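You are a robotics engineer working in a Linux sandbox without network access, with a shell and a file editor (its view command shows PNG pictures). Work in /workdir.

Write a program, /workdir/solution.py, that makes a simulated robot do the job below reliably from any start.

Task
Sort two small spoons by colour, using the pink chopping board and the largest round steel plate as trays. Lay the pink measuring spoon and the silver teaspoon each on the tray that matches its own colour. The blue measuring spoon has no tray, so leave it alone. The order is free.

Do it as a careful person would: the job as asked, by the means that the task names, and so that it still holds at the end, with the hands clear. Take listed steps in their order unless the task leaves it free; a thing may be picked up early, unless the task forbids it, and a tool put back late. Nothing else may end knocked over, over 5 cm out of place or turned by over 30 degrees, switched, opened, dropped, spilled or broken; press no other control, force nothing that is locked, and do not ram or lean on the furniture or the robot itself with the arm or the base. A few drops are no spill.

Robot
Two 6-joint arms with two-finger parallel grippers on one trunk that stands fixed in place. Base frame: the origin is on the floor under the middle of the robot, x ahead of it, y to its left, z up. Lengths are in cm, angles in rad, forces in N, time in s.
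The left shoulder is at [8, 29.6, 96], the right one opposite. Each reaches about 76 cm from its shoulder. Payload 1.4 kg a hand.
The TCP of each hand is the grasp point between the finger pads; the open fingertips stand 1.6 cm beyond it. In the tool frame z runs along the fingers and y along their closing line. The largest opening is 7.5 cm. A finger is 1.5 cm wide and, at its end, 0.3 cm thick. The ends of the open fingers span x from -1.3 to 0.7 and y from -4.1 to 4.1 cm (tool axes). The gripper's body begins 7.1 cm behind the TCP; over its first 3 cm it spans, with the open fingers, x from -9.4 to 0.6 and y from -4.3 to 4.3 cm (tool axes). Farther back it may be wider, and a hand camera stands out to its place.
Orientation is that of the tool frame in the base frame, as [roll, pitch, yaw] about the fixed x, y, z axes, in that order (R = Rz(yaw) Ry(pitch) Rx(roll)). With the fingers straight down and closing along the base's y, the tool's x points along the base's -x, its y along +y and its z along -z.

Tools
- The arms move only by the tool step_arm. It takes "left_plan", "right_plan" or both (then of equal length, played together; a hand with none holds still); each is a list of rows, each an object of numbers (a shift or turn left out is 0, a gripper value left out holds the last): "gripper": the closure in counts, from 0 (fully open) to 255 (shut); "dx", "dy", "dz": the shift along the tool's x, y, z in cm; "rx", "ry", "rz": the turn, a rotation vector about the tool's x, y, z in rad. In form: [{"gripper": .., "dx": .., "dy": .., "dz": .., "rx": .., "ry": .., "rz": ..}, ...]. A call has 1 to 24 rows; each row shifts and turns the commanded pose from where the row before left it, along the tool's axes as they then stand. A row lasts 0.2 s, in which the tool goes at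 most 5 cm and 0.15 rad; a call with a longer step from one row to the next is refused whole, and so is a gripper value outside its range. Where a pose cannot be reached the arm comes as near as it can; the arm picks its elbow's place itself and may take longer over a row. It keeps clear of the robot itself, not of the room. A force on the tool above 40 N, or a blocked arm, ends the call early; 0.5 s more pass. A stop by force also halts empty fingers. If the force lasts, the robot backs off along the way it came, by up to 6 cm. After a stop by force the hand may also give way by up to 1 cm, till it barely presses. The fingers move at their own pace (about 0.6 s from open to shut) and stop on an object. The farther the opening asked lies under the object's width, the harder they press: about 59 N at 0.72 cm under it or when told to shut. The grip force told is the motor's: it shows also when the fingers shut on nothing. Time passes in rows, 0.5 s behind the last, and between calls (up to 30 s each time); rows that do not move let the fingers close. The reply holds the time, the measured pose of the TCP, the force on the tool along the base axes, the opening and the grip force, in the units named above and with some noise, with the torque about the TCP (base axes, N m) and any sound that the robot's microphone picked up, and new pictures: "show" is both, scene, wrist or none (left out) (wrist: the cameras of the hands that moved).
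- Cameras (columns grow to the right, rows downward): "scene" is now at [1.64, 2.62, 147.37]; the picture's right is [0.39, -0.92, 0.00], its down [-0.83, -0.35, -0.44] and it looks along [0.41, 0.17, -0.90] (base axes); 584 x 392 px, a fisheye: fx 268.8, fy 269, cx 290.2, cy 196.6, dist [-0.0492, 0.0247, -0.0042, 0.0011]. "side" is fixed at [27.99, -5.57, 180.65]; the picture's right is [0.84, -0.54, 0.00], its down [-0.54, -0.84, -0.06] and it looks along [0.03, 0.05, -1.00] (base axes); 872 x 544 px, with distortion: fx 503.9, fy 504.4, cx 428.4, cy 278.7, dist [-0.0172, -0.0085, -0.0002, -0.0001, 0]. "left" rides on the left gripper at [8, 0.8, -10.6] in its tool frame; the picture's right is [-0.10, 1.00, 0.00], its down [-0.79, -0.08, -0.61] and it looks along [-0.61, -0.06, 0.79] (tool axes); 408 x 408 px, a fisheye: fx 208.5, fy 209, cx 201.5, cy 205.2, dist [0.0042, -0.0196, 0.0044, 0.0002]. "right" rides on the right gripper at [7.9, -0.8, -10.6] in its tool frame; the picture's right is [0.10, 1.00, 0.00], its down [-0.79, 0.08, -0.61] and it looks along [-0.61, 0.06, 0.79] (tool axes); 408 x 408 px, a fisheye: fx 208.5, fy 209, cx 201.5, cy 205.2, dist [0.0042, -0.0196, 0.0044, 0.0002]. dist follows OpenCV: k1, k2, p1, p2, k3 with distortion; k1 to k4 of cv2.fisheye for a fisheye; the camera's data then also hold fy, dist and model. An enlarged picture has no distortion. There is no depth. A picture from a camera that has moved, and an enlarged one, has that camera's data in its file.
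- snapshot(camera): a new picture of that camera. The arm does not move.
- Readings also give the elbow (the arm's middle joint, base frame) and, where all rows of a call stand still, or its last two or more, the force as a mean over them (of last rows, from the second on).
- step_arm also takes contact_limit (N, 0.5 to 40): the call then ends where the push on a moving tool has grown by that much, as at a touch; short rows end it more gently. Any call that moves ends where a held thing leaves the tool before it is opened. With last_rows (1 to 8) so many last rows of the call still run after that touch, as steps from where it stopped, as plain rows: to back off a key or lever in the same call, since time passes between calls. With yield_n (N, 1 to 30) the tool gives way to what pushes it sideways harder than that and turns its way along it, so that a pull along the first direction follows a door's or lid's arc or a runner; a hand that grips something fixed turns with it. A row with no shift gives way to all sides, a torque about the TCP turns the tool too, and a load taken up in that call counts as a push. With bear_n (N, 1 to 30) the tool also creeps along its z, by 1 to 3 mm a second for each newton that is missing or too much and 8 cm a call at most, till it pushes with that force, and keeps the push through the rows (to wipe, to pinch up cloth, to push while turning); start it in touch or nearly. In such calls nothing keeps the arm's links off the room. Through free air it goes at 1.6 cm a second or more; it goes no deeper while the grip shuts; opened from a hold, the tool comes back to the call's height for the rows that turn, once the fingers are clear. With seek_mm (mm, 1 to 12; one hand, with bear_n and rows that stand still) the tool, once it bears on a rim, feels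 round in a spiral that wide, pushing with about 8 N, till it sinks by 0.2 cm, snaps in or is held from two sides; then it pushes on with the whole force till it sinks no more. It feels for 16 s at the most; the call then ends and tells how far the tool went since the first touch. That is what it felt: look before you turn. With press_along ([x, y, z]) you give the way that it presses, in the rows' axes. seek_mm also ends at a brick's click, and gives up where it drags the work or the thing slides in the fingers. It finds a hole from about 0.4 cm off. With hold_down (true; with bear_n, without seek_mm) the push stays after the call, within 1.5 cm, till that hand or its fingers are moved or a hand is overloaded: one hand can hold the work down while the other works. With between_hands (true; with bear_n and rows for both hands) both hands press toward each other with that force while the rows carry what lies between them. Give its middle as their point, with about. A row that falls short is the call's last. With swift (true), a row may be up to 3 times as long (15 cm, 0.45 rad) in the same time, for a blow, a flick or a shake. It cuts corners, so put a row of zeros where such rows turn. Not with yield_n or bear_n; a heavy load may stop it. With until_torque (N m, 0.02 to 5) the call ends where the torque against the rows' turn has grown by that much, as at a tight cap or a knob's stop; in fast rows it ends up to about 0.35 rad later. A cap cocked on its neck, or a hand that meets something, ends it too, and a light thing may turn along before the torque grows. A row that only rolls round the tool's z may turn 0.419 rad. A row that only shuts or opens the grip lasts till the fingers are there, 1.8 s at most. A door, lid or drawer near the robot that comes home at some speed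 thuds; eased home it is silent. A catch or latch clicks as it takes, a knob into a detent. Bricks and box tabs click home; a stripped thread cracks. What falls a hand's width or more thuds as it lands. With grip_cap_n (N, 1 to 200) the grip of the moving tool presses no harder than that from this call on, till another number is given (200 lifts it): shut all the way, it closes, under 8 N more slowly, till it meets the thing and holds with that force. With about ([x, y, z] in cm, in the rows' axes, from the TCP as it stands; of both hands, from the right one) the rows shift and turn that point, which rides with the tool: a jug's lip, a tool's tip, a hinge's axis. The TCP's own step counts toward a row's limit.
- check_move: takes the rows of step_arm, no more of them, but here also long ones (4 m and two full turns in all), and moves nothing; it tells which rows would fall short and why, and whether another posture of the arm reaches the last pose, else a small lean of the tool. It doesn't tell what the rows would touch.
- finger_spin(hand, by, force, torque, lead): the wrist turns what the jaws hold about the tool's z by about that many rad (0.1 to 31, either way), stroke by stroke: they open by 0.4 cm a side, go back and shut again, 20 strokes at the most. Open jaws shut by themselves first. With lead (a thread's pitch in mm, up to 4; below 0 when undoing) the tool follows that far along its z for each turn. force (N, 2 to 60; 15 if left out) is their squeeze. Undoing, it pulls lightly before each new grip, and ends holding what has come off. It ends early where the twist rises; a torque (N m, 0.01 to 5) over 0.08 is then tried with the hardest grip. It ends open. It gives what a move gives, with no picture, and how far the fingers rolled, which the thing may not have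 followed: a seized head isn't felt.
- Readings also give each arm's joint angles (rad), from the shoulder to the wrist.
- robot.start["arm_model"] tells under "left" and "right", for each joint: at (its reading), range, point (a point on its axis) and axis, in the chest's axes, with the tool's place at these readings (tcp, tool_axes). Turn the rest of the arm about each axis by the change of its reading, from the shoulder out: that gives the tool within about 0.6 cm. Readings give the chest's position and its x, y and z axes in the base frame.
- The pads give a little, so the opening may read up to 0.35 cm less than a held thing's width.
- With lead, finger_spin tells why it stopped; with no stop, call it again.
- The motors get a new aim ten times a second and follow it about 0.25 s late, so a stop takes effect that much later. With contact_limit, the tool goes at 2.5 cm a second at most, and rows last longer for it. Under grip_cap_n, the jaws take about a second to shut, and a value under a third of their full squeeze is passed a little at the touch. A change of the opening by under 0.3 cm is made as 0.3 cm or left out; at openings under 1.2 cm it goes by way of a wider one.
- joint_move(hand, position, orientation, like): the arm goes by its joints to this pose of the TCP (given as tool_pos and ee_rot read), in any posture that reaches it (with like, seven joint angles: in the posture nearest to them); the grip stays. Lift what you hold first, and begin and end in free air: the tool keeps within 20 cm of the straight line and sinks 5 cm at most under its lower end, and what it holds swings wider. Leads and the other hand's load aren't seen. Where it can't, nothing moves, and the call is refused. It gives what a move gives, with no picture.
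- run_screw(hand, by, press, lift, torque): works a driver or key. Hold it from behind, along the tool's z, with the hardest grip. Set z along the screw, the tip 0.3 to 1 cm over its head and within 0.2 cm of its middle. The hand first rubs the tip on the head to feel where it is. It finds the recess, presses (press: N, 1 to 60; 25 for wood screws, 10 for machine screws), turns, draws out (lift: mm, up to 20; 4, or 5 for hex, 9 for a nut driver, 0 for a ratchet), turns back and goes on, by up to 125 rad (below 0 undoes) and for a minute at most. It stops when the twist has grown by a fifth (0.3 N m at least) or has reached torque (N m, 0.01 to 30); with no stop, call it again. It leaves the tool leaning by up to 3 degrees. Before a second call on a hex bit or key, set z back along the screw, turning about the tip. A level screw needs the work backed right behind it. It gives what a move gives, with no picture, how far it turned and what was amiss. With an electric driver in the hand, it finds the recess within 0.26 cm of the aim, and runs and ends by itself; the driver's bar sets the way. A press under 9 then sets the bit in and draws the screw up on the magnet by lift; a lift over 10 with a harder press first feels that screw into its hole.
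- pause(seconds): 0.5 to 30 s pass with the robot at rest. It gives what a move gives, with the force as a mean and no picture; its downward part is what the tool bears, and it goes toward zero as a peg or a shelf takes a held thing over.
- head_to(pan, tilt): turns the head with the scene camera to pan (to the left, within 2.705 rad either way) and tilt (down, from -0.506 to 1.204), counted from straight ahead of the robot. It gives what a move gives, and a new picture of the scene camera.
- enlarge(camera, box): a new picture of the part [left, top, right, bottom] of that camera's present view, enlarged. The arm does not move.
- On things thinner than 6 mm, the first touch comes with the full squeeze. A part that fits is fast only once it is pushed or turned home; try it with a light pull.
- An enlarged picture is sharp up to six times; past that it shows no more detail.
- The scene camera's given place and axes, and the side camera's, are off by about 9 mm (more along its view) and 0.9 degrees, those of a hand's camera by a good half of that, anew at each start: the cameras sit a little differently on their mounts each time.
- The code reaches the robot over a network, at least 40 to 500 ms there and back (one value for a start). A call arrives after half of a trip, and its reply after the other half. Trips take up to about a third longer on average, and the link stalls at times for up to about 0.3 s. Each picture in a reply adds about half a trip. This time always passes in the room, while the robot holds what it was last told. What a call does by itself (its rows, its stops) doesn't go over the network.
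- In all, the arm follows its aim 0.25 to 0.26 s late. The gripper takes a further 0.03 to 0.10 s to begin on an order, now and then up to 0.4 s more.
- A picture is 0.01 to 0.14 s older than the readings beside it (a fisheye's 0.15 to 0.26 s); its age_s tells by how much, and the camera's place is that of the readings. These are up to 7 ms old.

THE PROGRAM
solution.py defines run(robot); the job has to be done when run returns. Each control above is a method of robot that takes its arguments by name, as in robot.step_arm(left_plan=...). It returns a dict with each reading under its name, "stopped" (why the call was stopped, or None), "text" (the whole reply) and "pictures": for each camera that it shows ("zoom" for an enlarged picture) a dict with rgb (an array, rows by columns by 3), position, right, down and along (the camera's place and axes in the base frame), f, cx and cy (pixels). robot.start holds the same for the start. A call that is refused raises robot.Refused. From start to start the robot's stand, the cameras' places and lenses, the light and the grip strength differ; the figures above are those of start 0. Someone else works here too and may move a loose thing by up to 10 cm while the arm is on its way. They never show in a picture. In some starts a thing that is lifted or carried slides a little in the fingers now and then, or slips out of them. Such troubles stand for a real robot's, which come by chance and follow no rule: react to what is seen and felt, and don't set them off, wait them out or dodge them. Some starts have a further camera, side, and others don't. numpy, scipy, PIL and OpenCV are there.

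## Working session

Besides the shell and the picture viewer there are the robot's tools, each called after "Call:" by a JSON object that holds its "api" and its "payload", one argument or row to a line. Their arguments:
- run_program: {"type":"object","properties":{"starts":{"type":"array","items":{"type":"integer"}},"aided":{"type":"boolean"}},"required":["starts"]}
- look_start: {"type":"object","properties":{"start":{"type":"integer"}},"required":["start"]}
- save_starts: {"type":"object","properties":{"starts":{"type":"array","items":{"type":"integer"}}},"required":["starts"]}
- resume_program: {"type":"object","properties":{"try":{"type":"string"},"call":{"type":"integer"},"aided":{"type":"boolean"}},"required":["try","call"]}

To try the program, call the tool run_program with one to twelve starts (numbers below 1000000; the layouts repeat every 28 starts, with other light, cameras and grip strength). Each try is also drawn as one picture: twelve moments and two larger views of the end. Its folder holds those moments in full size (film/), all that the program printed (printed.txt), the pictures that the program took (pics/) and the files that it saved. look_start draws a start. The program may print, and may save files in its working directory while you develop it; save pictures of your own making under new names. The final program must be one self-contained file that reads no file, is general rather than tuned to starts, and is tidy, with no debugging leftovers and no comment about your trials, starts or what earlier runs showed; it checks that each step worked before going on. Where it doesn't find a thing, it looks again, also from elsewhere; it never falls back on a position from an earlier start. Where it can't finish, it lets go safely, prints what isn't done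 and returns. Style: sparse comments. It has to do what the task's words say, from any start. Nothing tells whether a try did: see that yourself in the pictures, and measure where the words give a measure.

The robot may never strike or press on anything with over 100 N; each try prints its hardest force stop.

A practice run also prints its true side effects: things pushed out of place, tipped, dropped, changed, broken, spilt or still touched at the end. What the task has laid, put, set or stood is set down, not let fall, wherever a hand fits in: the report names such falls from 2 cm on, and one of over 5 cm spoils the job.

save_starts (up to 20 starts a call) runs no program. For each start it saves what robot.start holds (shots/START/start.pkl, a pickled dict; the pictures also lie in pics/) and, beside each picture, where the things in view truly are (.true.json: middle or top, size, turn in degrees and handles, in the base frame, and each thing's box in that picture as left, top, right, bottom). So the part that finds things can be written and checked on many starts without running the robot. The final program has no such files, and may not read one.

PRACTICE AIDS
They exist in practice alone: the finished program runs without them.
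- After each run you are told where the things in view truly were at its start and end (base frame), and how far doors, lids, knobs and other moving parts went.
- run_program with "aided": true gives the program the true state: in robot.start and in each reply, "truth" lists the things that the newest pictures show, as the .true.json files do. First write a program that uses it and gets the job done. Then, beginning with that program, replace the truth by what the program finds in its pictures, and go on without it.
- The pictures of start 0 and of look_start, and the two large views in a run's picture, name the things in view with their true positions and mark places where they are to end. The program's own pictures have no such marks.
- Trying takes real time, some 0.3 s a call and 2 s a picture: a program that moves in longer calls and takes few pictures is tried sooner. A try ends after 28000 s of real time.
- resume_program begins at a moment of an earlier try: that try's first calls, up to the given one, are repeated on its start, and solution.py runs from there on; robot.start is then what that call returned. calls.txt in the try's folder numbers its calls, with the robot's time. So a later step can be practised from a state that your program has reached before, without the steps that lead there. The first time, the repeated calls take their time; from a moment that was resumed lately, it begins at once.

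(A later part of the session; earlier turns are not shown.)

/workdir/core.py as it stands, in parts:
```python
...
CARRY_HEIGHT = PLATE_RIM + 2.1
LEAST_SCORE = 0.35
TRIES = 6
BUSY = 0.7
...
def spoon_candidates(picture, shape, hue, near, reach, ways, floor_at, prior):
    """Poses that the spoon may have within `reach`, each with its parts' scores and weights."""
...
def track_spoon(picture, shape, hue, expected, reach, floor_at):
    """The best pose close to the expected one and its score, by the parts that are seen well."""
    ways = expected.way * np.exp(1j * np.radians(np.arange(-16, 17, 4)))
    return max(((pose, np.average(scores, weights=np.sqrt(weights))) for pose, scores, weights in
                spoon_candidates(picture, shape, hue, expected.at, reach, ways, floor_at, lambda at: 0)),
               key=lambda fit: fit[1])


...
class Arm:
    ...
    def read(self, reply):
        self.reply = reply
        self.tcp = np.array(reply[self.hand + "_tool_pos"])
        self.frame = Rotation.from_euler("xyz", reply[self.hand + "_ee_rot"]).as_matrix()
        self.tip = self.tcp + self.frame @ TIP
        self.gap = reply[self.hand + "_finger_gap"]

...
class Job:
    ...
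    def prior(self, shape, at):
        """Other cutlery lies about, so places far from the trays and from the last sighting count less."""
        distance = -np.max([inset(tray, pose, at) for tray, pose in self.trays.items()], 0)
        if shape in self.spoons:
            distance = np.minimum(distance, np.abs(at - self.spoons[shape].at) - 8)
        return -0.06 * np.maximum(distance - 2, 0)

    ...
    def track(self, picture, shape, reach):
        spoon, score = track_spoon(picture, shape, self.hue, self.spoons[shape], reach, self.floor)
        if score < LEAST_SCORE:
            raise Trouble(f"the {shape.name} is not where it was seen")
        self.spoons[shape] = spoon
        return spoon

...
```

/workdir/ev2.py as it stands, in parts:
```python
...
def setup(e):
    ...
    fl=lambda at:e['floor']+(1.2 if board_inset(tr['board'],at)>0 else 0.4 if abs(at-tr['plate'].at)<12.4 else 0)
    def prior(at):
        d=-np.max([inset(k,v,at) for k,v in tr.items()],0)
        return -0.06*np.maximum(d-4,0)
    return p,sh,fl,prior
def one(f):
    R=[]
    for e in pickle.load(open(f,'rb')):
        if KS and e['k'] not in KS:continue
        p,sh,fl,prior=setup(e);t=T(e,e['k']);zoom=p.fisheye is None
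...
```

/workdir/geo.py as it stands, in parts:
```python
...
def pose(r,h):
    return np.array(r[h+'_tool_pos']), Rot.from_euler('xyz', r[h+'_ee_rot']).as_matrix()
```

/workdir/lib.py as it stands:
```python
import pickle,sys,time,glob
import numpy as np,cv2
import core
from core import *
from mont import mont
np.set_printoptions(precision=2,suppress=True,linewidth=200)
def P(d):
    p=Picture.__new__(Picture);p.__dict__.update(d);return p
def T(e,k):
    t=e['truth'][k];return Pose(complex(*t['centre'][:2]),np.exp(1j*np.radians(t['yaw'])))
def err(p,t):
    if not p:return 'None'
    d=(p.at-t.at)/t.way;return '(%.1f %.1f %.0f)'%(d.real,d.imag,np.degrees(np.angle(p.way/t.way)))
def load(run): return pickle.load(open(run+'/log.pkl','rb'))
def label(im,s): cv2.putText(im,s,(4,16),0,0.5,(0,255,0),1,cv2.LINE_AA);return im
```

```bash
cd /workdir && sed -n 420,900p core.py
```

```text
    _, score, _, place = cv2.minMaxLoc(cv2.matchTemplate(dark, pattern, cv2.TM_CCOEFF_NORMED))
    if score < 0.7:
        return None
    shift = (24 - np.array(place)) / picture.focal * np.linalg.norm(arm.tip - picture.position)
    return arm.frame.T @ (shift @ picture.axes[:2])


# The arm

class Arm:
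    """Moves the fingertips; `aim` is their commanded pose, `tip` and `frame` the measured one."""

    def __init__(self, robot, hand):
        self.robot, self.hand = robot, hand
        model = robot.start["arm_model"][hand]
        chest, origin = np.array(robot.start["chest axes"]), np.array(robot.start["chest position"])
        joints = [i for i, (low, high) in enumerate(model["range"]) if high > low]
        self.home = np.array(model["at"])[joints]
        self.limits = np.array(model["range"])[joints].T + [[0.06], [-0.06]]
        self.limits[0, 2] = 0.42  # keeps the elbow a little bent
        self.pivots = np.array(model["point"])[joints] @ chest + origin
        self.axes = np.array(model["axis"])[joints] @ chest
        self.home_frame = (np.array(model["tool_axes"]) @ chest).T
        self.home_tip = np.array(model["tcp"]) @ chest + origin + self.home_frame @ TIP
        self.read(robot.start)
        self.aim = self.tip, self.frame

    def read(self, reply):
        self.reply = reply
        self.tcp = np.array(reply[self.hand + "_tool_pos"])
        self.frame = Rotation.from_euler("xyz", reply[self.hand + "_ee_rot"]).as_matrix()
        self.tip = self.tcp + self.frame @ TIP
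        self.gap = reply[self.hand + "_finger_gap"]

    def can_reach(self, tip, frame):
        angles = self.home
        for _ in range(30):
            rotation, shift, axes, pivots = np.eye(3), np.zeros(3), [], []
            for axis, pivot, angle in zip(self.axes, self.pivots, angles - self.home):
                axes.append(rotation @ axis)
                pivots.append(rotation @ pivot + shift)
                rotation = rotation @ turn(axis * angle)
                shift = pivots[-1] - rotation @ pivot
            place = rotation @ self.home_tip + shift
            error = np.r_[tip - place, 10 * cv2.Rodrigues(frame @ (rotation @ self.home_frame).T)[0].ravel()]
            if np.linalg.norm(error) < 0.1:
                return True
            jacobian = np.c_[np.cross(axes, place - np.array(pivots)), 10 * np.array(axes)].T
            step = np.linalg.solve(jacobian.T @ jacobian + 0.5 * np.eye(len(angles)), jacobian.T @ error)
            angles = np.clip(angles + step / max(1, 2 * np.abs(step).max()), *self.limits)
        return False

    def play(self, rows, **options):
        for first in range(0, len(rows), 24):
            self.read(self.robot.step_arm(**{self.hand + "_plan": rows[first:first + 24]}, **options))
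            if self.reply["stopped"] or "out of reach" in self.reply["text"]:
                self.aim = self.tip, self.frame
                return False
        return True

    def move(self, tip, frame=None, step=3.0):
        """A straight line, `step` cm a row; tells whether it ran to its end."""
        start, last_frame = self.aim
        frame = last_frame if frame is None else frame
        spin = turn_of(last_frame.T @ frame)
        count = int(max(np.linalg.norm(tip - start) / step, np.linalg.norm(spin) / 0.1)) + 1
        rows = []
        for _ in range(count):
            shift = last_frame.T @ (tip - start) / count + TIP - turn(spin / count) @ TIP
            rows.append(dict(zip(("dx", "dy", "dz", "rx", "ry", "rz"), map(float, np.r_[shift, spin / count]))))
            last_frame = last_frame @ turn(spin / count)
        self.aim = tip, frame
        return self.play(rows)

    def shift(self, by, step=3.0):
        return self.move(self.aim[0] + by, step=step)

    def rise(self, z):
        for _ in range(3):
            if self.tip[2] > z - 0.4 or not self.shift((z - self.tip[2]) * UP, 1.0):
                break
        return self.tip[2] > z - 1.0

    def touch_down(self, floor):
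        """Sinks in small steps till the fingertips stop following, then takes the pressure off."""
        stalls = 0
        while self.aim[0][2] > floor - 5:
            before = self.tip[2]
            if not self.shift(-0.4 * UP, 0.3):
                return False
            stalls = stalls + 1 if before - self.tip[2] < 0.1 else 0
            if stalls >= (2 if self.tip[2] < floor + 1 else 3 if self.tip[2] < floor + 1.8 else 5):
                return self.shift(0.4 * stalls * UP, 0.5)
        return False

    def open_to(self, gap):
        return self.play([{"gripper": int(255 * (1 - gap / 7.5))}, {}, {}])

    def shut(self):
        return self.play([{"gripper": 255}] + [{}] * 6, grip_cap_n=GRIP_FORCE)

    def park(self):
        side = 1 if self.hand == "left" else -1
        if self.tip[2] < 97 and self.can_reach(point(flat(self.tip), 98), self.aim[1]):
            self.move(point(flat(self.tip), 98))
        return self.move(np.array([24.0, 44.0 * side, 98.0]), hand_frame(np.exp(0.3j * side), 0.25), 4.0)


# The job

class Job:
    def __init__(self, robot):
        self.robot = robot
        self.arm = Arm(robot, "left")
        self.trays, self.spoons = {}, {}
        self.counter = self.hue = None
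        self.mount, self.tilt = np.zeros(3), np.zeros(3)
        self.hold = None

    def surface(self, at):
        if board_inset(self.trays["board"], at) > 0:
            return "board"
        return "plate" if abs(at - self.trays["plate"].at) < PLATE_RADIUS else "counter"

    def floor(self, at):
        return self.counter + FLOOR[self.surface(at)]

    def is_level(self, at):
        return max(inset(tray, pose, at) for tray, pose in self.trays.items()) > 2

    def is_placed(self, shape):
        """Whether a spoon lies wholly on its tray and clear of the other."""
        rim = self.spoons[shape].at + self.spoons[shape].way * rim_of(shape)
        return (inset(shape.tray, self.trays[shape.tray], rim).min() > 0
                and np.abs(rim[:, None] - self.others(shape)).min() > 0.8)

    def prior(self, shape, at):
        """Other cutlery lies about, so places far from the trays and from the last sighting count less."""
        distance = -np.max([inset(tray, pose, at) for tray, pose in self.trays.items()], 0)
        if shape in self.spoons:
            distance = np.minimum(distance, np.abs(at - self.spoons[shape].at) - 8)
        return -0.06 * np.maximum(distance - 2, 0)

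    # Looking

    def head_picture(self):
        """An enlarged picture of both trays, the height of the counter in it and the trays' poses."""
        for pan, tilt in ((0.1, 1.0), (0.5, 0.9), (-0.4, 0.9), (0.1, 0.7), (0.1, 1.2)):
            wide = Picture(self.robot.head_to(pan=pan, tilt=tilt)["pictures"]["scene"])
            found = find_whole_board(wide)
            plate = found and find_plate(wide, found[0].at, 45, found[1] - FLOOR["board"])
            if not plate:
                continue
            middle = (found[0].at + plate.at) / 2
            ring = middle + (abs(plate.at - middle) + 21) * np.exp(2j * np.pi * np.arange(24) / 24)
            pixels = wide.project(point(ring, found[1]))
            box = np.clip([pixels.min(0), pixels.max(0)], 0, wide.clear.shape[::-1]).ravel()
            picture = Picture(self.robot.enlarge(camera="scene", box=[int(v) for v in box])["pictures"]["zoom"])
            found = find_whole_board(picture)
            plate = found and find_plate(picture, plate.at, 14, found[1] - FLOOR["board"])
            if plate:
                return picture, found[1] - FLOOR["board"], {"board": found[0], "plate": plate}
        raise Trouble("the board and the plate were not both found")

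    def survey(self):
        """Tells, for each spoon that the head camera sees, whether it lies on its tray."""
        picture, counter, self.trays = self.head_picture()
        if self.hue is None:
            self.counter = counter
        middle, seen = np.mean([tray.at for tray in self.trays.values()]), []
        for shape in SPOONS:
            spoon, score = find_spoon(picture, shape, board_hue(picture), middle, 30,
                                      lambda at: counter + FLOOR[self.surface(at)], lambda at: self.prior(shape, at))
            if score > LEAST_SCORE:
                self.spoons[shape] = spoon
                seen.append(shape)
        return {shape: self.is_placed(shape) for shape in seen}

    def hand_picture(self):
        self.arm.play([{}, {}], show="wrist")
        picture = Picture(self.arm.reply["pictures"][self.arm.hand])
        picture.position += self.arm.frame @ self.mount
        picture.clear[cv2.dilate(finger_mask(picture, self.arm), np.ones((5, 5), np.uint8)) > 0] = 0
        picture.tilt(self.arm.tip, self.tilt)
        return picture

    def calibrate(self):
        """Learns the hand camera's mounting from the fingertips, and the hand's tilt and height from the board."""
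        self.arm.open_to(OPENING)
        for aside in (3, -4, 0, 7, -7):
            board, top = self.trays["board"], self.counter + FLOOR["board"]
            way = board.way * np.sign((board.way / self.outward(board.at)).real)
            self.travel(board.at - way * (11 + 1j * aside), top + 9, way, LEANS[0])
            mount = mount_error(self.hand_picture(), self.arm)
            if mount is not None:
                self.mount += mount
            picture = self.hand_picture()
            self.see_tray(picture, "board")
            fit = fit_board(picture, board_rays(picture), self.trays["board"], top, self.arm.tip, [6, 0.2, 0.2])
            if fit:
                self.trays["board"], self.counter = fit[0], fit[1] - FLOOR["board"]
                self.tilt += fit[2]
                if mount is not None:
                    self.hue = board_hue(picture)
                    return
        raise Trouble("the hand camera could not be calibrated on the board")

    def see_tray(self, picture, tray):
        if tray == "board":
            pose = find_board(picture, self.trays[tray], self.counter + FLOOR[tray])
        else:
            pose = find_plate(picture, self.trays[tray].at, 13, self.counter)
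        if pose:
            self.trays[tray] = pose
        return bool(pose)

    def see_trays(self, picture, near):
        for tray in self.trays:
            if inset(tray, self.trays[tray], near) > -7:
                self.see_tray(picture, tray)

    def track(self, picture, shape, reach):
        spoon, score = track_spoon(picture, shape, self.hue, self.spoons[shape], reach, self.floor)
        if score < LEAST_SCORE:
            raise Trouble(f"the {shape.name} is not where it was seen")
        self.spoons[shape] = spoon
        return spoon

    def search(self, shape):
        """Looks for a spoon with the hand camera: where it last was, then over both trays."""
        board, plate = self.trays["board"], self.trays["plate"]
        places = [self.spoons[shape].at] if shape in self.spoons else []
        self.arm.open_to(7.0)
        for at in places + [plate.at, (plate.at + board.at) / 2, board.at - 8j * board.way, board.at + 8j * board.way]:
            for swing in (0, -0.7):
                way = self.outward(at) * np.exp(1j * swing)
                self.travel(at - 3 * way, self.counter + 9, way, LEANS[0])
                picture = self.hand_picture()
                self.see_trays(picture, at)
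                spoon, score = find_spoon(picture, shape, self.hue, at, 9, self.floor, lambda at: self.prior(shape, at))
                if score > LEAST_SCORE + 0.15:
                    self.spoons[shape] = spoon
                    return True
        return False

    # Moving

    def outward(self, at):
        offset = at - flat(self.arm.pivots[0])
        return offset / abs(offset)

    def frame(self, way, lean):
        return turn(-self.tilt) @ hand_frame(way, lean)

    def can_work(self, at, way, lean):
        return all(self.arm.can_reach(point(at, self.counter + height), self.frame(way, lean)) for height in (4.8, -1))

    def travel(self, at, z, way, lean):
        """Takes the empty hand to a place above the things, leaning farther or stopping short where it must."""
        if abs(at - flat(self.arm.tip)) > 1.5:
            self.arm.rise(self.counter + CARRY_HEIGHT)
        for short in np.arange(0, 12, 1.5):
            tip = point(at - short * self.outward(at), z)
            for more in np.radians([0, 3, 6, 9]):
                if self.arm.can_reach(tip, self.frame(way, lean + more)):
                    if not self.arm.move(tip, self.frame(way, lean + more)):
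                        raise Trouble("the arm was stopped on its way")
                    return
        raise Trouble("a place is out of reach")

    def others(self, shape):
        """The outline of the other spoon."""
        return np.concatenate([[np.inf]] + [spoon.at + spoon.way * rim_of(other)
                                            for other, spoon in self.spoons.items() if other is not shape])

    def plan_grasp(self, shape):
        """A place on the handle, the hand's direction and its lean; the fingertips keep off rims and edges."""
        spoon, options = self.spoons[shape], []
        for along in np.arange(-5.5, 1.1, 0.5):
            at = spoon.at + along * spoon.way
            tips = at + spoon.way * (np.array([[-0.8], [0.8]]) + 1j * np.array([-2, 0, 2])).ravel()
            radius = np.abs(tips - self.trays["plate"].at)
            on_rim = np.mean((radius > PLATE_FLOOR_RADIUS) & (radius < PLATE_RADIUS + 0.4))
            on_edge = np.mean(np.abs(board_inset(self.trays["board"], tips)) < 0.5)
            on_other = np.abs(tips[:, None] - self.others(shape)).min() < 0.9
            for way in (spoon.way, -spoon.way):
                swing = np.angle(self.outward(at) / way)
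                if abs(swing) > 1.9:
                    continue
                for askew in np.unique(np.clip(swing, [0, -0.25], [0, 0.25])):
                    for lean in LEANS:
                        cost = (abs(along + 0.5) + 20 * on_rim + 10 * on_other + 4 * on_edge + 12 * (lean - LEANS[0])
                                + 10 * abs(askew) + abs(swing))
                        options.append((cost, at - 0.4 * way, way * np.exp(1j * askew), lean))
        for _, at, way, lean in sorted(options, key=lambda option: option[0]):
            if self.can_work(at, way, lean):
                return at, way, lean
        raise Trouble(f"the {shape.name} is out of reach")

    def pick(self, shape):
        """Closes in on the handle by sight, feels for the surface and grips."""
        arm = self.arm
        arm.open_to(OPENING)
        for _ in range(3):
            expected = self.spoons[shape]
            at, way, lean = self.plan_grasp(shape)
            self.travel(at - 3 * way, self.floor(at) + 7.5, way, lean)
            picture = self.hand_picture()
            self.see_trays(picture, at)
            if abs(self.track(picture, shape, 7).at - expected.at) < 4:
                break
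        at, way, lean = self.plan_grasp(shape)
        grip = (at - self.spoons[shape].at) / self.spoons[shape].way

        def miss():
            spoon = self.track(self.hand_picture(), shape, 3)
            return (flat(arm.tip) - spoon.at - grip * spoon.way) / way

        self.travel(at, self.floor(at) + 3, way, lean)
        for _ in range(4):
            error = miss()
            if abs(error.real) < 1.2 and abs(error.imag) < 0.4:
                break
            arm.shift(point(-way * (0.7 * error.real * (abs(error.real) > 1.2) + 1j * error.imag), 0), 0.6)
        if not arm.touch_down(self.floor(at)):
            raise Trouble("no surface was felt under the fingers")
        if abs(arm.tip[2] - self.floor(at)) < 1.5 and self.is_level(at):
            self.counter += arm.tip[2] - self.floor(at)
        error = miss()
        if abs(error.real) > 2.5 or abs(error.imag) > 1:
            raise Trouble(f"the fingers missed the {shape.name}")
        arm.shut()
        if arm.gap < EMPTY_GAP:
            raise Trouble("the fingers shut on nothing")
        spoon = self.spoons[shape]
        held = Pose(((spoon.at - flat(arm.tip)) / way).real, np.sign((spoon.way / way).real))
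        self.hold = Hold(shape, held, flat(arm.tip), way, lean)

    def plan_spot(self):
        """A place for the fingertips and the hand's direction that lay the held spoon on a free part of its tray."""
        shape, held, _, way, lean = self.hold
        tray = self.trays[shape.tray]
        steps = np.arange(-12, 12.1, 1.0)
        middles = tray.at + (steps + 1j * steps[:, None]).ravel()
        options = []
        for swing in np.radians([0, -15, 15, -30, 30, -50, 50, -75, 75]):
            new_way = way * np.exp(1j * swing)
            rim = middles[:, None] + new_way * held.way * rim_of(shape)[::3]
            margin = inset(shape.tray, tray, rim).min(1)
            room = np.abs(rim[..., None] - self.others(shape)[::3]).min((1, 2))
            cost = (0.3 * np.abs(middles - tray.at) + 3 * np.maximum(3 - margin, 0) + 2 * abs(swing)
                    + np.maximum(6 - room, 0) + 20 * (room < 1.5))
            options += [(c, middle - new_way * held.at, new_way) for c, middle, m in zip(cost, middles, margin) if m > 0.5]
        for _, at, new_way in sorted(options, key=lambda option: option[0])[:1000]:
            if self.can_work(at, new_way, lean):
                return at, new_way
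        raise Trouble(f"no free place on the {shape.tray} is in reach")

    def check_hold(self, moved=True):
        if self.arm.gap < EMPTY_GAP or "left the tool" in (self.arm.reply["stopped"] or ""):
            shape, held = self.hold[:2]
            way = -flat(self.arm.frame[:, 0]) / abs(flat(self.arm.frame[:, 0]))
            self.spoons[shape], self.hold = Pose(flat(self.arm.tip) + way * held.at, way * held.way), None
            raise Trouble(f"the {shape.name} slipped out of the fingers")
        if not moved:
            raise Trouble("a move with a spoon in hand did not end as planned")

    def carry(self, at, way):
        """Carries the spoon just high enough to clear the plate's rim."""
        arm, z = self.arm, self.counter + CARRY_HEIGHT
        self.check_hold(arm.rise(z))
        start, frame = flat(arm.aim[0]), arm.aim[1]
        spin = turn_of(frame.T @ self.frame(way, self.hold.lean))
        length = abs(at - start) + 0.1
        for part in np.r_[np.arange(2, length - 1, 4) / length, 1]:
            sag = z - arm.tip[2]
            height = arm.aim[0][2] + np.clip(0.7 * sag, -0.6, 0.8) * (abs(sag) > 0.3)
            self.check_hold(arm.move(point(start + part * (at - start), height), frame @ turn(part * spin), 1.5))

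    def place(self):
        """Sets the held spoon down; the tray is checked by sight before lowering and before letting go."""
        tray = self.hold.shape.tray
        at, way = self.plan_spot()
        lowered = False
        for _ in range(8):
            if lowered:
                self.check_hold(self.arm.touch_down(self.floor(at)))
            else:
                self.carry(at, way)
            picture, expected = self.hand_picture(), self.trays[tray]
            self.check_hold()
            if not self.see_tray(picture, tray) and not lowered:
                raise Trouble(f"the {tray} is not where it was seen")
            if abs(self.trays[tray].at - expected.at) > 2:
                at, way = self.plan_spot()
                lowered = False
            elif lowered:
                return self.release(way)
            else:
                lowered = True
        raise Trouble(f"the {tray} did not stay in place")

    def release(self, way):
        shape, held = self.hold[:2]
        self.spoons[shape], self.hold = Pose(flat(self.arm.tip) + way * held.at, way * held.way), None
        self.arm.open_to(self.arm.gap + 1.0)
        self.arm.open_to(2.8)
        self.arm.rise(self.counter + CARRY_HEIGHT)

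    def withdraw(self):
        """Puts a spoon that is still held back where it was taken from, and takes the hand away."""
        arm = self.arm
        if self.hold:
            self.carry(self.hold.taken_at, self.hold.way)
            self.check_hold(arm.touch_down(self.floor(self.hold.taken_at)))
            self.release(self.hold.way)
        if self.counter is not None and arm.tip[2] < self.counter + 8:
            arm.rise(self.counter + CARRY_HEIGHT)
            arm.shift(point(-3 * self.outward(flat(arm.tip)), 6))
        arm.park()

    def sort(self):
        """Returns the spoons that are not seen on their trays at the end."""
        Arm(self.robot, "right").park()
        left, tries = list(SPOONS), dict.fromkeys(SPOONS, 0)
        for _ in range(2 * TRIES + 2):
            try:
                self.withdraw()
                placed = self.survey()
                left = [shape for shape in SPOONS if not placed.get(shape)]
                if left and self.hue is None:
                    self.calibrate()
                for shape in left:
                    if shape not in placed and tries[shape] <= TRIES:
                        if self.search(shape):
                            placed[shape] = self.is_placed(shape)
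                        else:
                            tries[shape] += 3
                left = [shape for shape in SPOONS if not placed.get(shape)]
                if all(tries[shape] >= TRIES for shape in left):
                    break
                for shape in left:
                    if shape in placed and tries[shape] < TRIES:
                        tries[shape] += 1
                        self.pick(shape)
                        self.place()
                        break
            except (Trouble, self.robot.Refused) as trouble:
                print(f"Looking again: {trouble}.")
        try:
            self.withdraw()
        except (Trouble, self.robot.Refused) as trouble:
            print(f"Not done: the hand is not clear, as {trouble}.")
        return left


def run(robot):
    left = Job(robot).sort()
    for shape in left:
        print(f"Not done: the {shape.name} is not seen on the {shape.tray}.")
    if not left:
        print("Done: both spoons lie on their trays.")
```

```bash
cd /workdir && sed -n 900,1300p core.py; echo ------; cat tail.py; ls; ls runs | tail -30
```

```text
------


import pickle as _pk, copy as _cp, time as _tm
np.set_printoptions(precision=2, suppress=True, linewidth=200)
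_LOG=[];_TH={};_T=[0.0];_OUT=[]
_KEY={('measuring spoon',13.5):'pink',('teaspoon',14.0):'tea',('chopping board',22.0):'board',('large steel plate',25.0):'plate',('measuring spoon',9.5):'blue'}
def _p(*a): _OUT.append('%6.1f '%_T[0]+' '.join(str(x) for x in a))
_print=print
def print(*a): _p('>>',*a); _print(*a)
def _f(p): return 'None' if not p else '(%.1f %.1f %.0f)'%(p.at.real,p.at.imag,np.degrees(np.angle(p.way)))
def _e(p,k):
    if not p or k not in _TH: return ''
    t=_TH[k];w=np.exp(1j*np.radians(t['yaw']));d=(p.at-complex(*t['centre'][:2]))/w
    return 'err(%.1f %.1f %.0f)'%(d.real,d.imag,np.degrees(np.angle(p.way/w)))
def _note(r):
    _T[0]=r.get('time_s',_T[0])
    if r.get('pictures'):
        for t in r.get('truth') or []:
            k=_KEY.get((t['name'],t.get('size',[0])[0]))
            if k:
                if k not in _TH or np.linalg.norm(np.array(_TH[k]['centre'])-t['centre'])>0.25: _p('      TRUTH',k,t['centre'],t['yaw'],t['tilt'],t['foot_top_z'])
                _TH[k]=t
class _Proxy:
    def __init__(s,r): s._r=r;s.start=r.start;s.Refused=r.Refused;s.n=0;_note(r.start)
    def __getattr__(s,n):
        def f(**k):
            r=getattr(s._r,n)(**k);s.n+=1;_note(r)
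            if n=='step_arm':
                h='left' if 'left_plan' in k else 'right'
                tip=np.array(r[h+'_tool_pos'])+Rotation.from_euler('xyz',r[h+'_ee_rot']).as_matrix()@TIP
                _p('   #%d'%s.n,h[0],len(k[h+'_plan']),tip,'F',r[h+'_force'],'gap',r[h+'_finger_gap'],r[h+'_grasp_force'],r['stopped'] or '',[(a,r[a]) for a in r if 'reach' in a or 'sound' in a or 'heard' in a] or '')
            return r
        return f
_LOWFS=find_spoon
def _wrap(name,rep):
    f=globals()[name]
    def g(*a,**k):
        t=_tm.time();o=f(*a,**k);rep(a,o,'%.1fs'%(_tm.time()-t));return o
    globals()[name]=g
def _pic(p): return dict(p.__dict__)
def _rs(a,o,t):
    k='pink' if a[1] is PINK else 'tea'
    _p('spoon',k,'zoom' if a[0].fisheye is None else 'hand',_f(o[0]),'%.2f'%o[1],_e(o[0],k),t)
    J=_J[0]
    _LOG.append(dict(kind='spoon',t=_T[0],k=k,pic=_pic(a[0]),hue=a[2],near=a[3],reach=a[4],floor=a[5](a[3])-FLOOR[J.surface(a[3])],trays={n:tuple(v) for n,v in J.trays.items()},out=(tuple(o[0]) if o[0] else None,o[1]),truth=_cp.deepcopy(_TH),holding=bool(J.hold),last={n.name:tuple(v) for n,v in J.spoons.items()},tip=J.arm.tip))
def _rp(a,o,t):
    _p('plate',_f(o),_e(o,'plate'),t)
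    _LOG.append(dict(kind='plate',t=_T[0],pic=_pic(a[0]),near=a[1],reach=a[2],floor=a[3],out=o and tuple(o),truth=_cp.deepcopy(_TH),holding=bool(_J[0].hold)))
def _rb(a,o,t):
    _p('board',*((_f(o[0]),_e(o[0],'board'),'z %.2f'%o[1],np.degrees(o[2])) if o else (None,)),t)
    _LOG.append(dict(kind='board',t=_T[0],pic=_pic(a[0]),guess=tuple(a[2]),z=a[3],pivot=a[4],slack=a[5],out=o and (tuple(o[0]),o[1],o[2]),truth=_cp.deepcopy(_TH),holding=bool(_J[0].hold)))
def _rf(a,o,t):
    _p('board~',_f(o),_e(o,'board'),t)
    _LOG.append(dict(kind='board~',t=_T[0],pic=_pic(a[0]),near=tuple(a[1]),z=a[2],out=o and tuple(o),truth=_cp.deepcopy(_TH),holding=bool(_J[0].hold)))
_wrap('find_board',_rf);_wrap('find_spoon',_rs);_wrap('find_plate',_rp);_wrap('fit_board',_rb)
def _rt(a,o,t):
    k='pink' if a[1] is PINK else 'tea'
    _p('track',k,_f(o[0]),'%.2f'%o[1],_e(o[0],k),t)
    J=_J[0]
    _LOG.append(dict(kind='spoon',track=tuple(a[3]),t=_T[0],k=k,pic=_pic(a[0]),hue=a[2],near=a[3].at,reach=a[4],floor=J.counter,trays={n:tuple(v) for n,v in J.trays.items()},out=(tuple(o[0]) if o[0] else None,o[1]),truth=_cp.deepcopy(_TH),holding=bool(J.hold),tip=J.arm.tip))
_wrap('track_spoon',_rt)
_wrap('mount_error',lambda a,o,t:_p('mount',o))
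_J=[None]
def _meth(name):
    f=getattr(Job,name)
    def g(s,*a,**k):
        _J[0]=s;_p(name.upper(),*[x.name for x in a if isinstance(x,Shape)]);t=_tm.time();o=f(s,*a,**k)
        if name.startswith('plan'):_p('  plan',np.round(o[0],1),np.round(np.degrees(np.angle(o[1]))),np.degrees(o[2:]),'%.1fs'%(_tm.time()-t))
        return o
    setattr(Job,name,g)
for _n in('survey','calibrate','pick','place','plan_grasp','plan_spot','release','withdraw','carry','search'):_meth(_n)
_run=run
def run(robot):
    try: _run(_Proxy(robot))
    finally:
        open('trace.txt','w').write('\n'.join(_OUT)+'\n')
        _pk.dump(_LOG,open('log.pkl','wb'))
an1.py
an2.py
an20.py
an21.py
an22.py
an23.py
an24.py
an25.py
an3.py
an4.py
an5.py
core.py
core_v1.py
data
ev.py
ev2.pkl
ev2.py
ev3.py
ev4.py
ev5.py
exp2.py
geo.py
kin.py
lib.py
mkdata.py
mont.py
pics
runs
shots
show.py
solution.py
start0
tab.py
tail.py
v
003_start0
004_start0
004_start1
005_start0
005_start1
006_start1
007_start0
008_start0
008_start1
008_start2
009_start10
009_start11
009_start12
009_start13
009_start2
009_start3
009_start4
009_start5
009_start6
009_start7
009_start8
009_start9
```

```bash
cd /workdir && cat ev5.py && cat mkdata.py && cat an23.py && ls data | head -30 && ls data | wc -l
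```

```text
from lib import *
from ev2 import setup
from multiprocessing import Pool
def one(f):
    R=[];rng=np.random.default_rng(0)
    for e in pickle.load(open(f,'rb')):
        p,sh,fl,prior=setup(e);t=T(e,e['k'])
        if p.fisheye is None or abs(flat(e['tip'])-t.at)>7:continue
        h=e['tip'][2]-fl(t.at);reach=7 if h>5 else 3
        o=Pose(*e['out'][0]);base=o.at if abs(o.at-t.at)<3.5 else t.at
        x=Pose(base+(1.5 if h>5 else .6)*complex(*rng.normal(size=2)),t.way*np.exp(0.04j*rng.normal()))
        c,s=track_spoon(p,sh,e['hue'],x,reach,fl)
        F=[]
        for off in (-10j,10j,9):
            c2,s2=track_spoon(p,sh,e['hue'],Pose(t.at+off*t.way*(1.1 if h>5 else .7),t.way),reach,fl)
            d=(c2.at-t.at)/t.way
            if abs(d.imag)>2.5 or abs(d.real)>4:F.append((s2,err(c2,t)))
        R.append((f[5:-4],e['t'],e['k'],'high' if h>5 else 'low',s,(c.at-t.at)/t.way,np.degrees(np.angle(c.way/t.way)),max(F,default=(-1,''))))
    return R
if __name__=='__main__':
    with Pool(2) as pool:R=sum(pool.map(one,sorted(glob.glob('data/%s*.pkl'%(sys.argv[1] if len(sys.argv)>1 else ''))),1),[])
    G={}
    for r in R:
        G.setdefault(r[2:4],[]).append((r[4],r[5].real,r[5].imag,r[6],r[7][0]))
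        if r[4]<0.5 or r[7][0]>0.4 or abs(r[6])>6:print(r[0],r[1],r[2:4],'%.2f'%r[4],np.round(r[5],1),round(r[6]),'false %.2f'%r[7][0],r[7][1])
    for g,v in sorted(G.items()):
        v=np.array(v);print(g,len(v),'score',np.percentile(v[:,0],[0,10,50]),'along',np.percentile(v[:,1],[0,50,100]),'deg',np.percentile(v[:,3],[0,50,100]),'false',np.percentile(v[:,4],[50,90,100]))
import glob,pickle,sys,os,numpy as np
os.makedirs('data',exist_ok=True)
for d in sorted(glob.glob('runs/0*')):
    n=d.split('/')[1]
    if int(n[:3])<8 or os.path.exists('data/'+n+'.pkl') or not os.path.exists(d+'/log.pkl'):continue
    L=[e for e in pickle.load(open(d+'/log.pkl','rb')) if e['kind']=='spoon' and e['k'] in e['truth']]
    out=[];seen=set()
    for e in L:
        t=e['truth'][e['k']]
        key=(e['k'],e['pic']['fisheye'] is None,tuple(np.round(np.array(t['centre'])/1.5)),tuple(np.round(e['pic']['position']/1.5)))
        if key in seen:continue
        seen.add(key);out.append(e)
    pickle.dump(out,open('data/'+n+'.pkl','wb'));print(n,len(L),len(out))
from lib import *
ims=[]
for a in sys.argv[1:]:
    run,ts=a.split(':');L=load('runs/'+run)
    for t in ts.split(','):
        e=min(L,key=lambda e:abs(e['t']-float(t)))
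        ims.append(label(cv2.resize(e['pic']['rgb'],(408,408)),'%s %.0f'%(run,e['t'])))
mont(ims,4,'v/a.png')
008_start0.pkl
008_start1.pkl
008_start2.pkl
009_start10.pkl
009_start11.pkl
009_start12.pkl
009_start13.pkl
009_start2.pkl
009_start3.pkl
009_start4.pkl
009_start5.pkl
009_start6.pkl
009_start7.pkl
009_start8.pkl
009_start9.pkl
15
```

```bash
cd /workdir && for d in runs/009_start*; do echo $d; grep -E "spoon|PICK" $d/trace.txt | grep -v ">>" | awk '/zoom/{z[$3]=$0} /PICK/{p=1;next} p&&/hand/{print "   ",z[$3]; print "   ",$0; p=0}'; done
```

```text
runs/009_start10
       8.1 spoon tea zoom (61.6 18.6 -44) 0.61 err(-0.0 1.2 1) 2.4s
      23.5 spoon tea hand (61.1 17.1 -44) 0.66 err(0.6 -0.2 1) 1.2s
      92.6 spoon pink zoom (44.7 0.5 -46) 0.62 err(0.6 1.0 -1) 1.6s
     103.0 spoon pink hand (44.1 -1.7 -47) 0.78 err(1.7 -1.0 -2) 0.5s
runs/009_start11
       6.6 spoon tea zoom (58.3 14.2 -43) 0.62 err(0.8 0.7 2) 7.7s
      24.2 spoon tea hand (57.9 13.3 -46) 0.63 err(1.0 -0.2 -1) 0.6s
      95.8 spoon tea zoom (47.3 3.5 -54) 0.51 err(-4.5 -17.3 -12) 1.6s
     106.1 spoon tea hand (46.7 -1.5 -66) 0.64 err(-1.7 -21.4 -24) 0.5s
     170.7 spoon pink zoom (42.8 -3.0 -46) 0.69 err(1.3 0.7 -1) 1.5s
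     180.8 spoon pink hand (42.1 -3.5 -51) 0.65 err(1.2 -0.1 -6) 0.5s
runs/009_start12
       5.6 spoon tea zoom (61.1 18.9 -43) 0.65 err(-0.6 1.0 2) 3.7s
      20.0 spoon tea hand (53.3 12.4 -57) 0.66 err(0.5 -1.3 1) 1.3s
      85.1 spoon pink zoom (45.4 1.8 -46) 0.66 err(-0.1 1.0 -1) 1.6s
      95.5 spoon pink hand (46.1 1.8 -43) 0.72 err(0.4 1.4 2) 0.7s
runs/009_start13
       6.9 spoon tea zoom (57.9 14.4 -44) 0.61 err(0.2 0.6 1) 3.4s
      21.9 spoon tea hand (57.4 13.8 -43) 0.67 err(0.3 -0.2 2) 3.8s
      88.5 spoon pink zoom (40.8 -3.6 -47) 0.67 err(0.7 0.4 -2) 1.6s
      99.4 spoon pink hand (40.4 -4.4 -48) 0.63 err(1.0 -0.5 -3) 0.5s
runs/009_start2
       6.0 spoon tea zoom (57.5 12.7 -45) 0.64 err(1.2 -0.9 0) 2.2s
      20.4 spoon tea hand (57.9 12.9 -45) 0.64 err(1.3 -0.5 -0) 1.7s
      83.1 spoon pink zoom (40.4 -5.1 -48) 0.71 err(1.5 -1.0 -3) 1.6s
      93.5 spoon pink hand (40.2 -5.8 -50) 0.72 err(1.9 -1.6 -5) 0.9s
runs/009_start3
       8.5 spoon tea zoom (53.0 19.3 -44) 0.62 err(-1.6 0.7 1) 5.2s
      37.6 spoon tea hand (54.4 16.8 -46) 0.63 err(1.1 -0.2 -1) 0.5s
     118.9 spoon pink zoom (37.4 1.9 -46) 0.73 err(-0.9 0.6 -1) 1.5s
     129.9 spoon pink hand (40.3 -1.5 -44) 0.59 err(3.6 0.2 1) 0.5s
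runs/009_start4
       8.5 spoon tea zoom (62.7 18.2 -44) 0.59 err(1.0 1.7 1) 1.9s
      24.5 spoon tea hand (60.8 17.6 -47) 0.69 err(0.1 -0.1 -2) 0.5s
      96.5 spoon pink zoom (46.7 1.3 -46) 0.66 err(1.0 1.6 -1) 1.8s
     107.1 spoon pink hand (46.0 -0.2 -50) 0.74 err(1.6 -0.0 -5) 0.5s
runs/009_start5
       7.7 spoon tea zoom (56.8 12.7 -45) 0.63 err(0.6 -1.3 -0) 4.8s
      22.1 spoon tea hand (57.7 13.9 -46) 0.72 err(0.4 0.1 -1) 0.5s
      84.8 spoon pink zoom (41.0 -4.3 -48) 0.76 err(1.0 -1.5 -3) 1.6s
      95.2 spoon pink hand (42.1 -2.6 -50) 0.78 err(0.6 0.5 -5) 0.5s
runs/009_start6
       7.0 spoon tea zoom (53.0 19.1 -43) 0.60 err(-1.5 0.5 2) 3.5s
      22.0 spoon tea hand (53.5 17.8 -44) 0.65 err(-0.2 -0.1 1) 3.8s
      90.8 spoon pink zoom (37.4 1.6 -46) 0.71 err(-1.0 0.3 -1) 1.9s
     101.5 spoon pink hand (37.9 1.8 -45) 0.72 err(-0.8 0.7 0) 0.5s
runs/009_start7
       7.4 spoon tea zoom (62.1 17.2 -44) 0.64 err(1.3 0.5 1) 3.7s
      23.4 spoon tea hand (60.9 17.3 -50) 0.67 err(0.3 -0.2 -5) 3.5s
      94.4 spoon pink zoom (46.8 -0.1 -46) 0.60 err(2.3 0.7 -0) 1.9s
     105.3 spoon pink hand (45.3 -0.1 -54) 0.78 err(1.3 -0.4 -8) 0.9s
runs/009_start8
       7.2 spoon tea zoom (59.7 13.9 -43) 0.61 err(1.9 1.5 2) 3.4s
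      23.5 spoon tea hand (57.7 13.4 -45) 0.67 err(0.9 -0.3 0) 0.6s
     105.3 spoon pink zoom (42.9 -4.1 -46) 0.70 err(2.5 1.4 -1) 1.5s
     115.9 spoon pink hand (41.1 -5.5 -46) 0.80 err(2.2 -0.9 -1) 0.5s
runs/009_start9
       6.6 spoon tea zoom (54.0 17.7 -44) 0.62 err(0.2 0.2 1) 4.7s
      21.5 spoon tea hand (53.8 17.3 -44) 0.66 err(0.4 -0.2 1) 1.7s
      86.9 spoon pink zoom (37.1 -0.3 -47) 0.82 err(0.7 0.0 -2) 1.5s
      97.2 spoon pink hand (36.3 -1.0 -48) 0.76 err(0.7 -1.0 -3) 0.5s
```

```bash
cd /workdir && python - <<'E'
s=open('core.py').read()
s=s.replace('''    ways = expected.way * np.exp(1j * np.radians(np.arange(-16, 17, 4)))
    return max(((pose, np.average(scores, weights=np.sqrt(weights))) for pose, scores, weights in
                spoon_candidates(picture, shape, hue, expected.at, reach, ways, floor_at, lambda at: 0)),
               key=lambda fit: fit[1])
''','''    def prior(at):
        return -0.025 * np.maximum(np.abs(at - expected.at) - 3, 0)

    ways = expected.way * np.exp(1j * np.radians(np.arange(-16, 17, 4)))
    return max(((pose, np.average(scores, weights=np.sqrt(weights)) + prior(pose.at)) for pose, scores, weights in
                spoon_candidates(picture, shape, hue, expected.at, reach, ways, floor_at, prior)),
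               key=lambda fit: fit[1])
''')
s=s.replace("LEAST_SCORE = 0.35\n","HEAD_SCORE, HAND_SCORE = 0.35, 0.47\n")
s=s.replace("            if score > LEAST_SCORE:\n","            if score > HEAD_SCORE:\n")
s=s.replace("        if score < LEAST_SCORE:\n","        if score < HAND_SCORE:\n")
s=s.replace("if score > LEAST_SCORE + 0.15:","if score > HAND_SCORE + 0.03:")
s=s.replace("self.track(picture, shape, 7)","self.track(picture, shape, 9)")
open('core.py','w').write(s)
E
sed -i 's/reach=7 if h>5/reach=9 if h>5/; s/(1.1 if h>5/(1.3 if h>5/' ev5.py; grep -n LEAST *.py | grep -v core_v1 | grep -v solution; time python ev5.py
```

```text
008_start1 177.0 ('pink', 'high') 0.77 (0.1+0j) -3 false 0.41 (6.3 -0.5 -6)
009_start11 24.2 ('tea', 'high') 0.80 (0.9-0.2j) -1 false 0.40 (-3.0 -16.9 13)
009_start11 30.0 ('tea', 'high') 0.74 (1+0.2j) 1 false 0.55 (16.4 -3.0 2)
009_start11 83.8 ('tea', 'high') 0.73 (0.9+0.2j) 1 false 0.54 (16.2 -2.9 2)
009_start7 105.3 ('pink', 'high') 0.79 (0.5-0.4j) -9 false 0.17 (-3.4 10.0 -0)
009_start7 108.3 ('pink', 'low') 0.79 (0.5-0.1j) -8 false -1.00 
009_start7 124.1 ('pink', 'low') 0.74 (0.5-0.1j) -8 false -1.00 
('pink', 'high') 17 score [0.6  0.71 0.77] along [-1.03  0.4   1.38] deg [-8.75 -3.1   0.29] false [0.15 0.24 0.41]
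('pink', 'low') 34 score [0.54 0.73 0.77] along [-0.94  0.25  1.2 ] deg [-7.78 -2.5   1.17] false [-1.   -0.2   0.26]
('tea', 'high') 32 score [0.52 0.78 0.81] along [-0.64  0.57  1.29] deg [-5.39  0.13  2.49] false [0.35 0.39 0.55]
('tea', 'low') 51 score [0.5  0.73 0.77] along [-0.58  0.5   1.52] deg [-5.85  0.3   2.96] false [-1. -1. -0.]
real	0m41.758s
user	1m20.223s
sys	0m1.404s
```

```bash
cd /workdir && cat core.py tail.py > solution.py && python -c "import solution"
```

```text
(no output)
```

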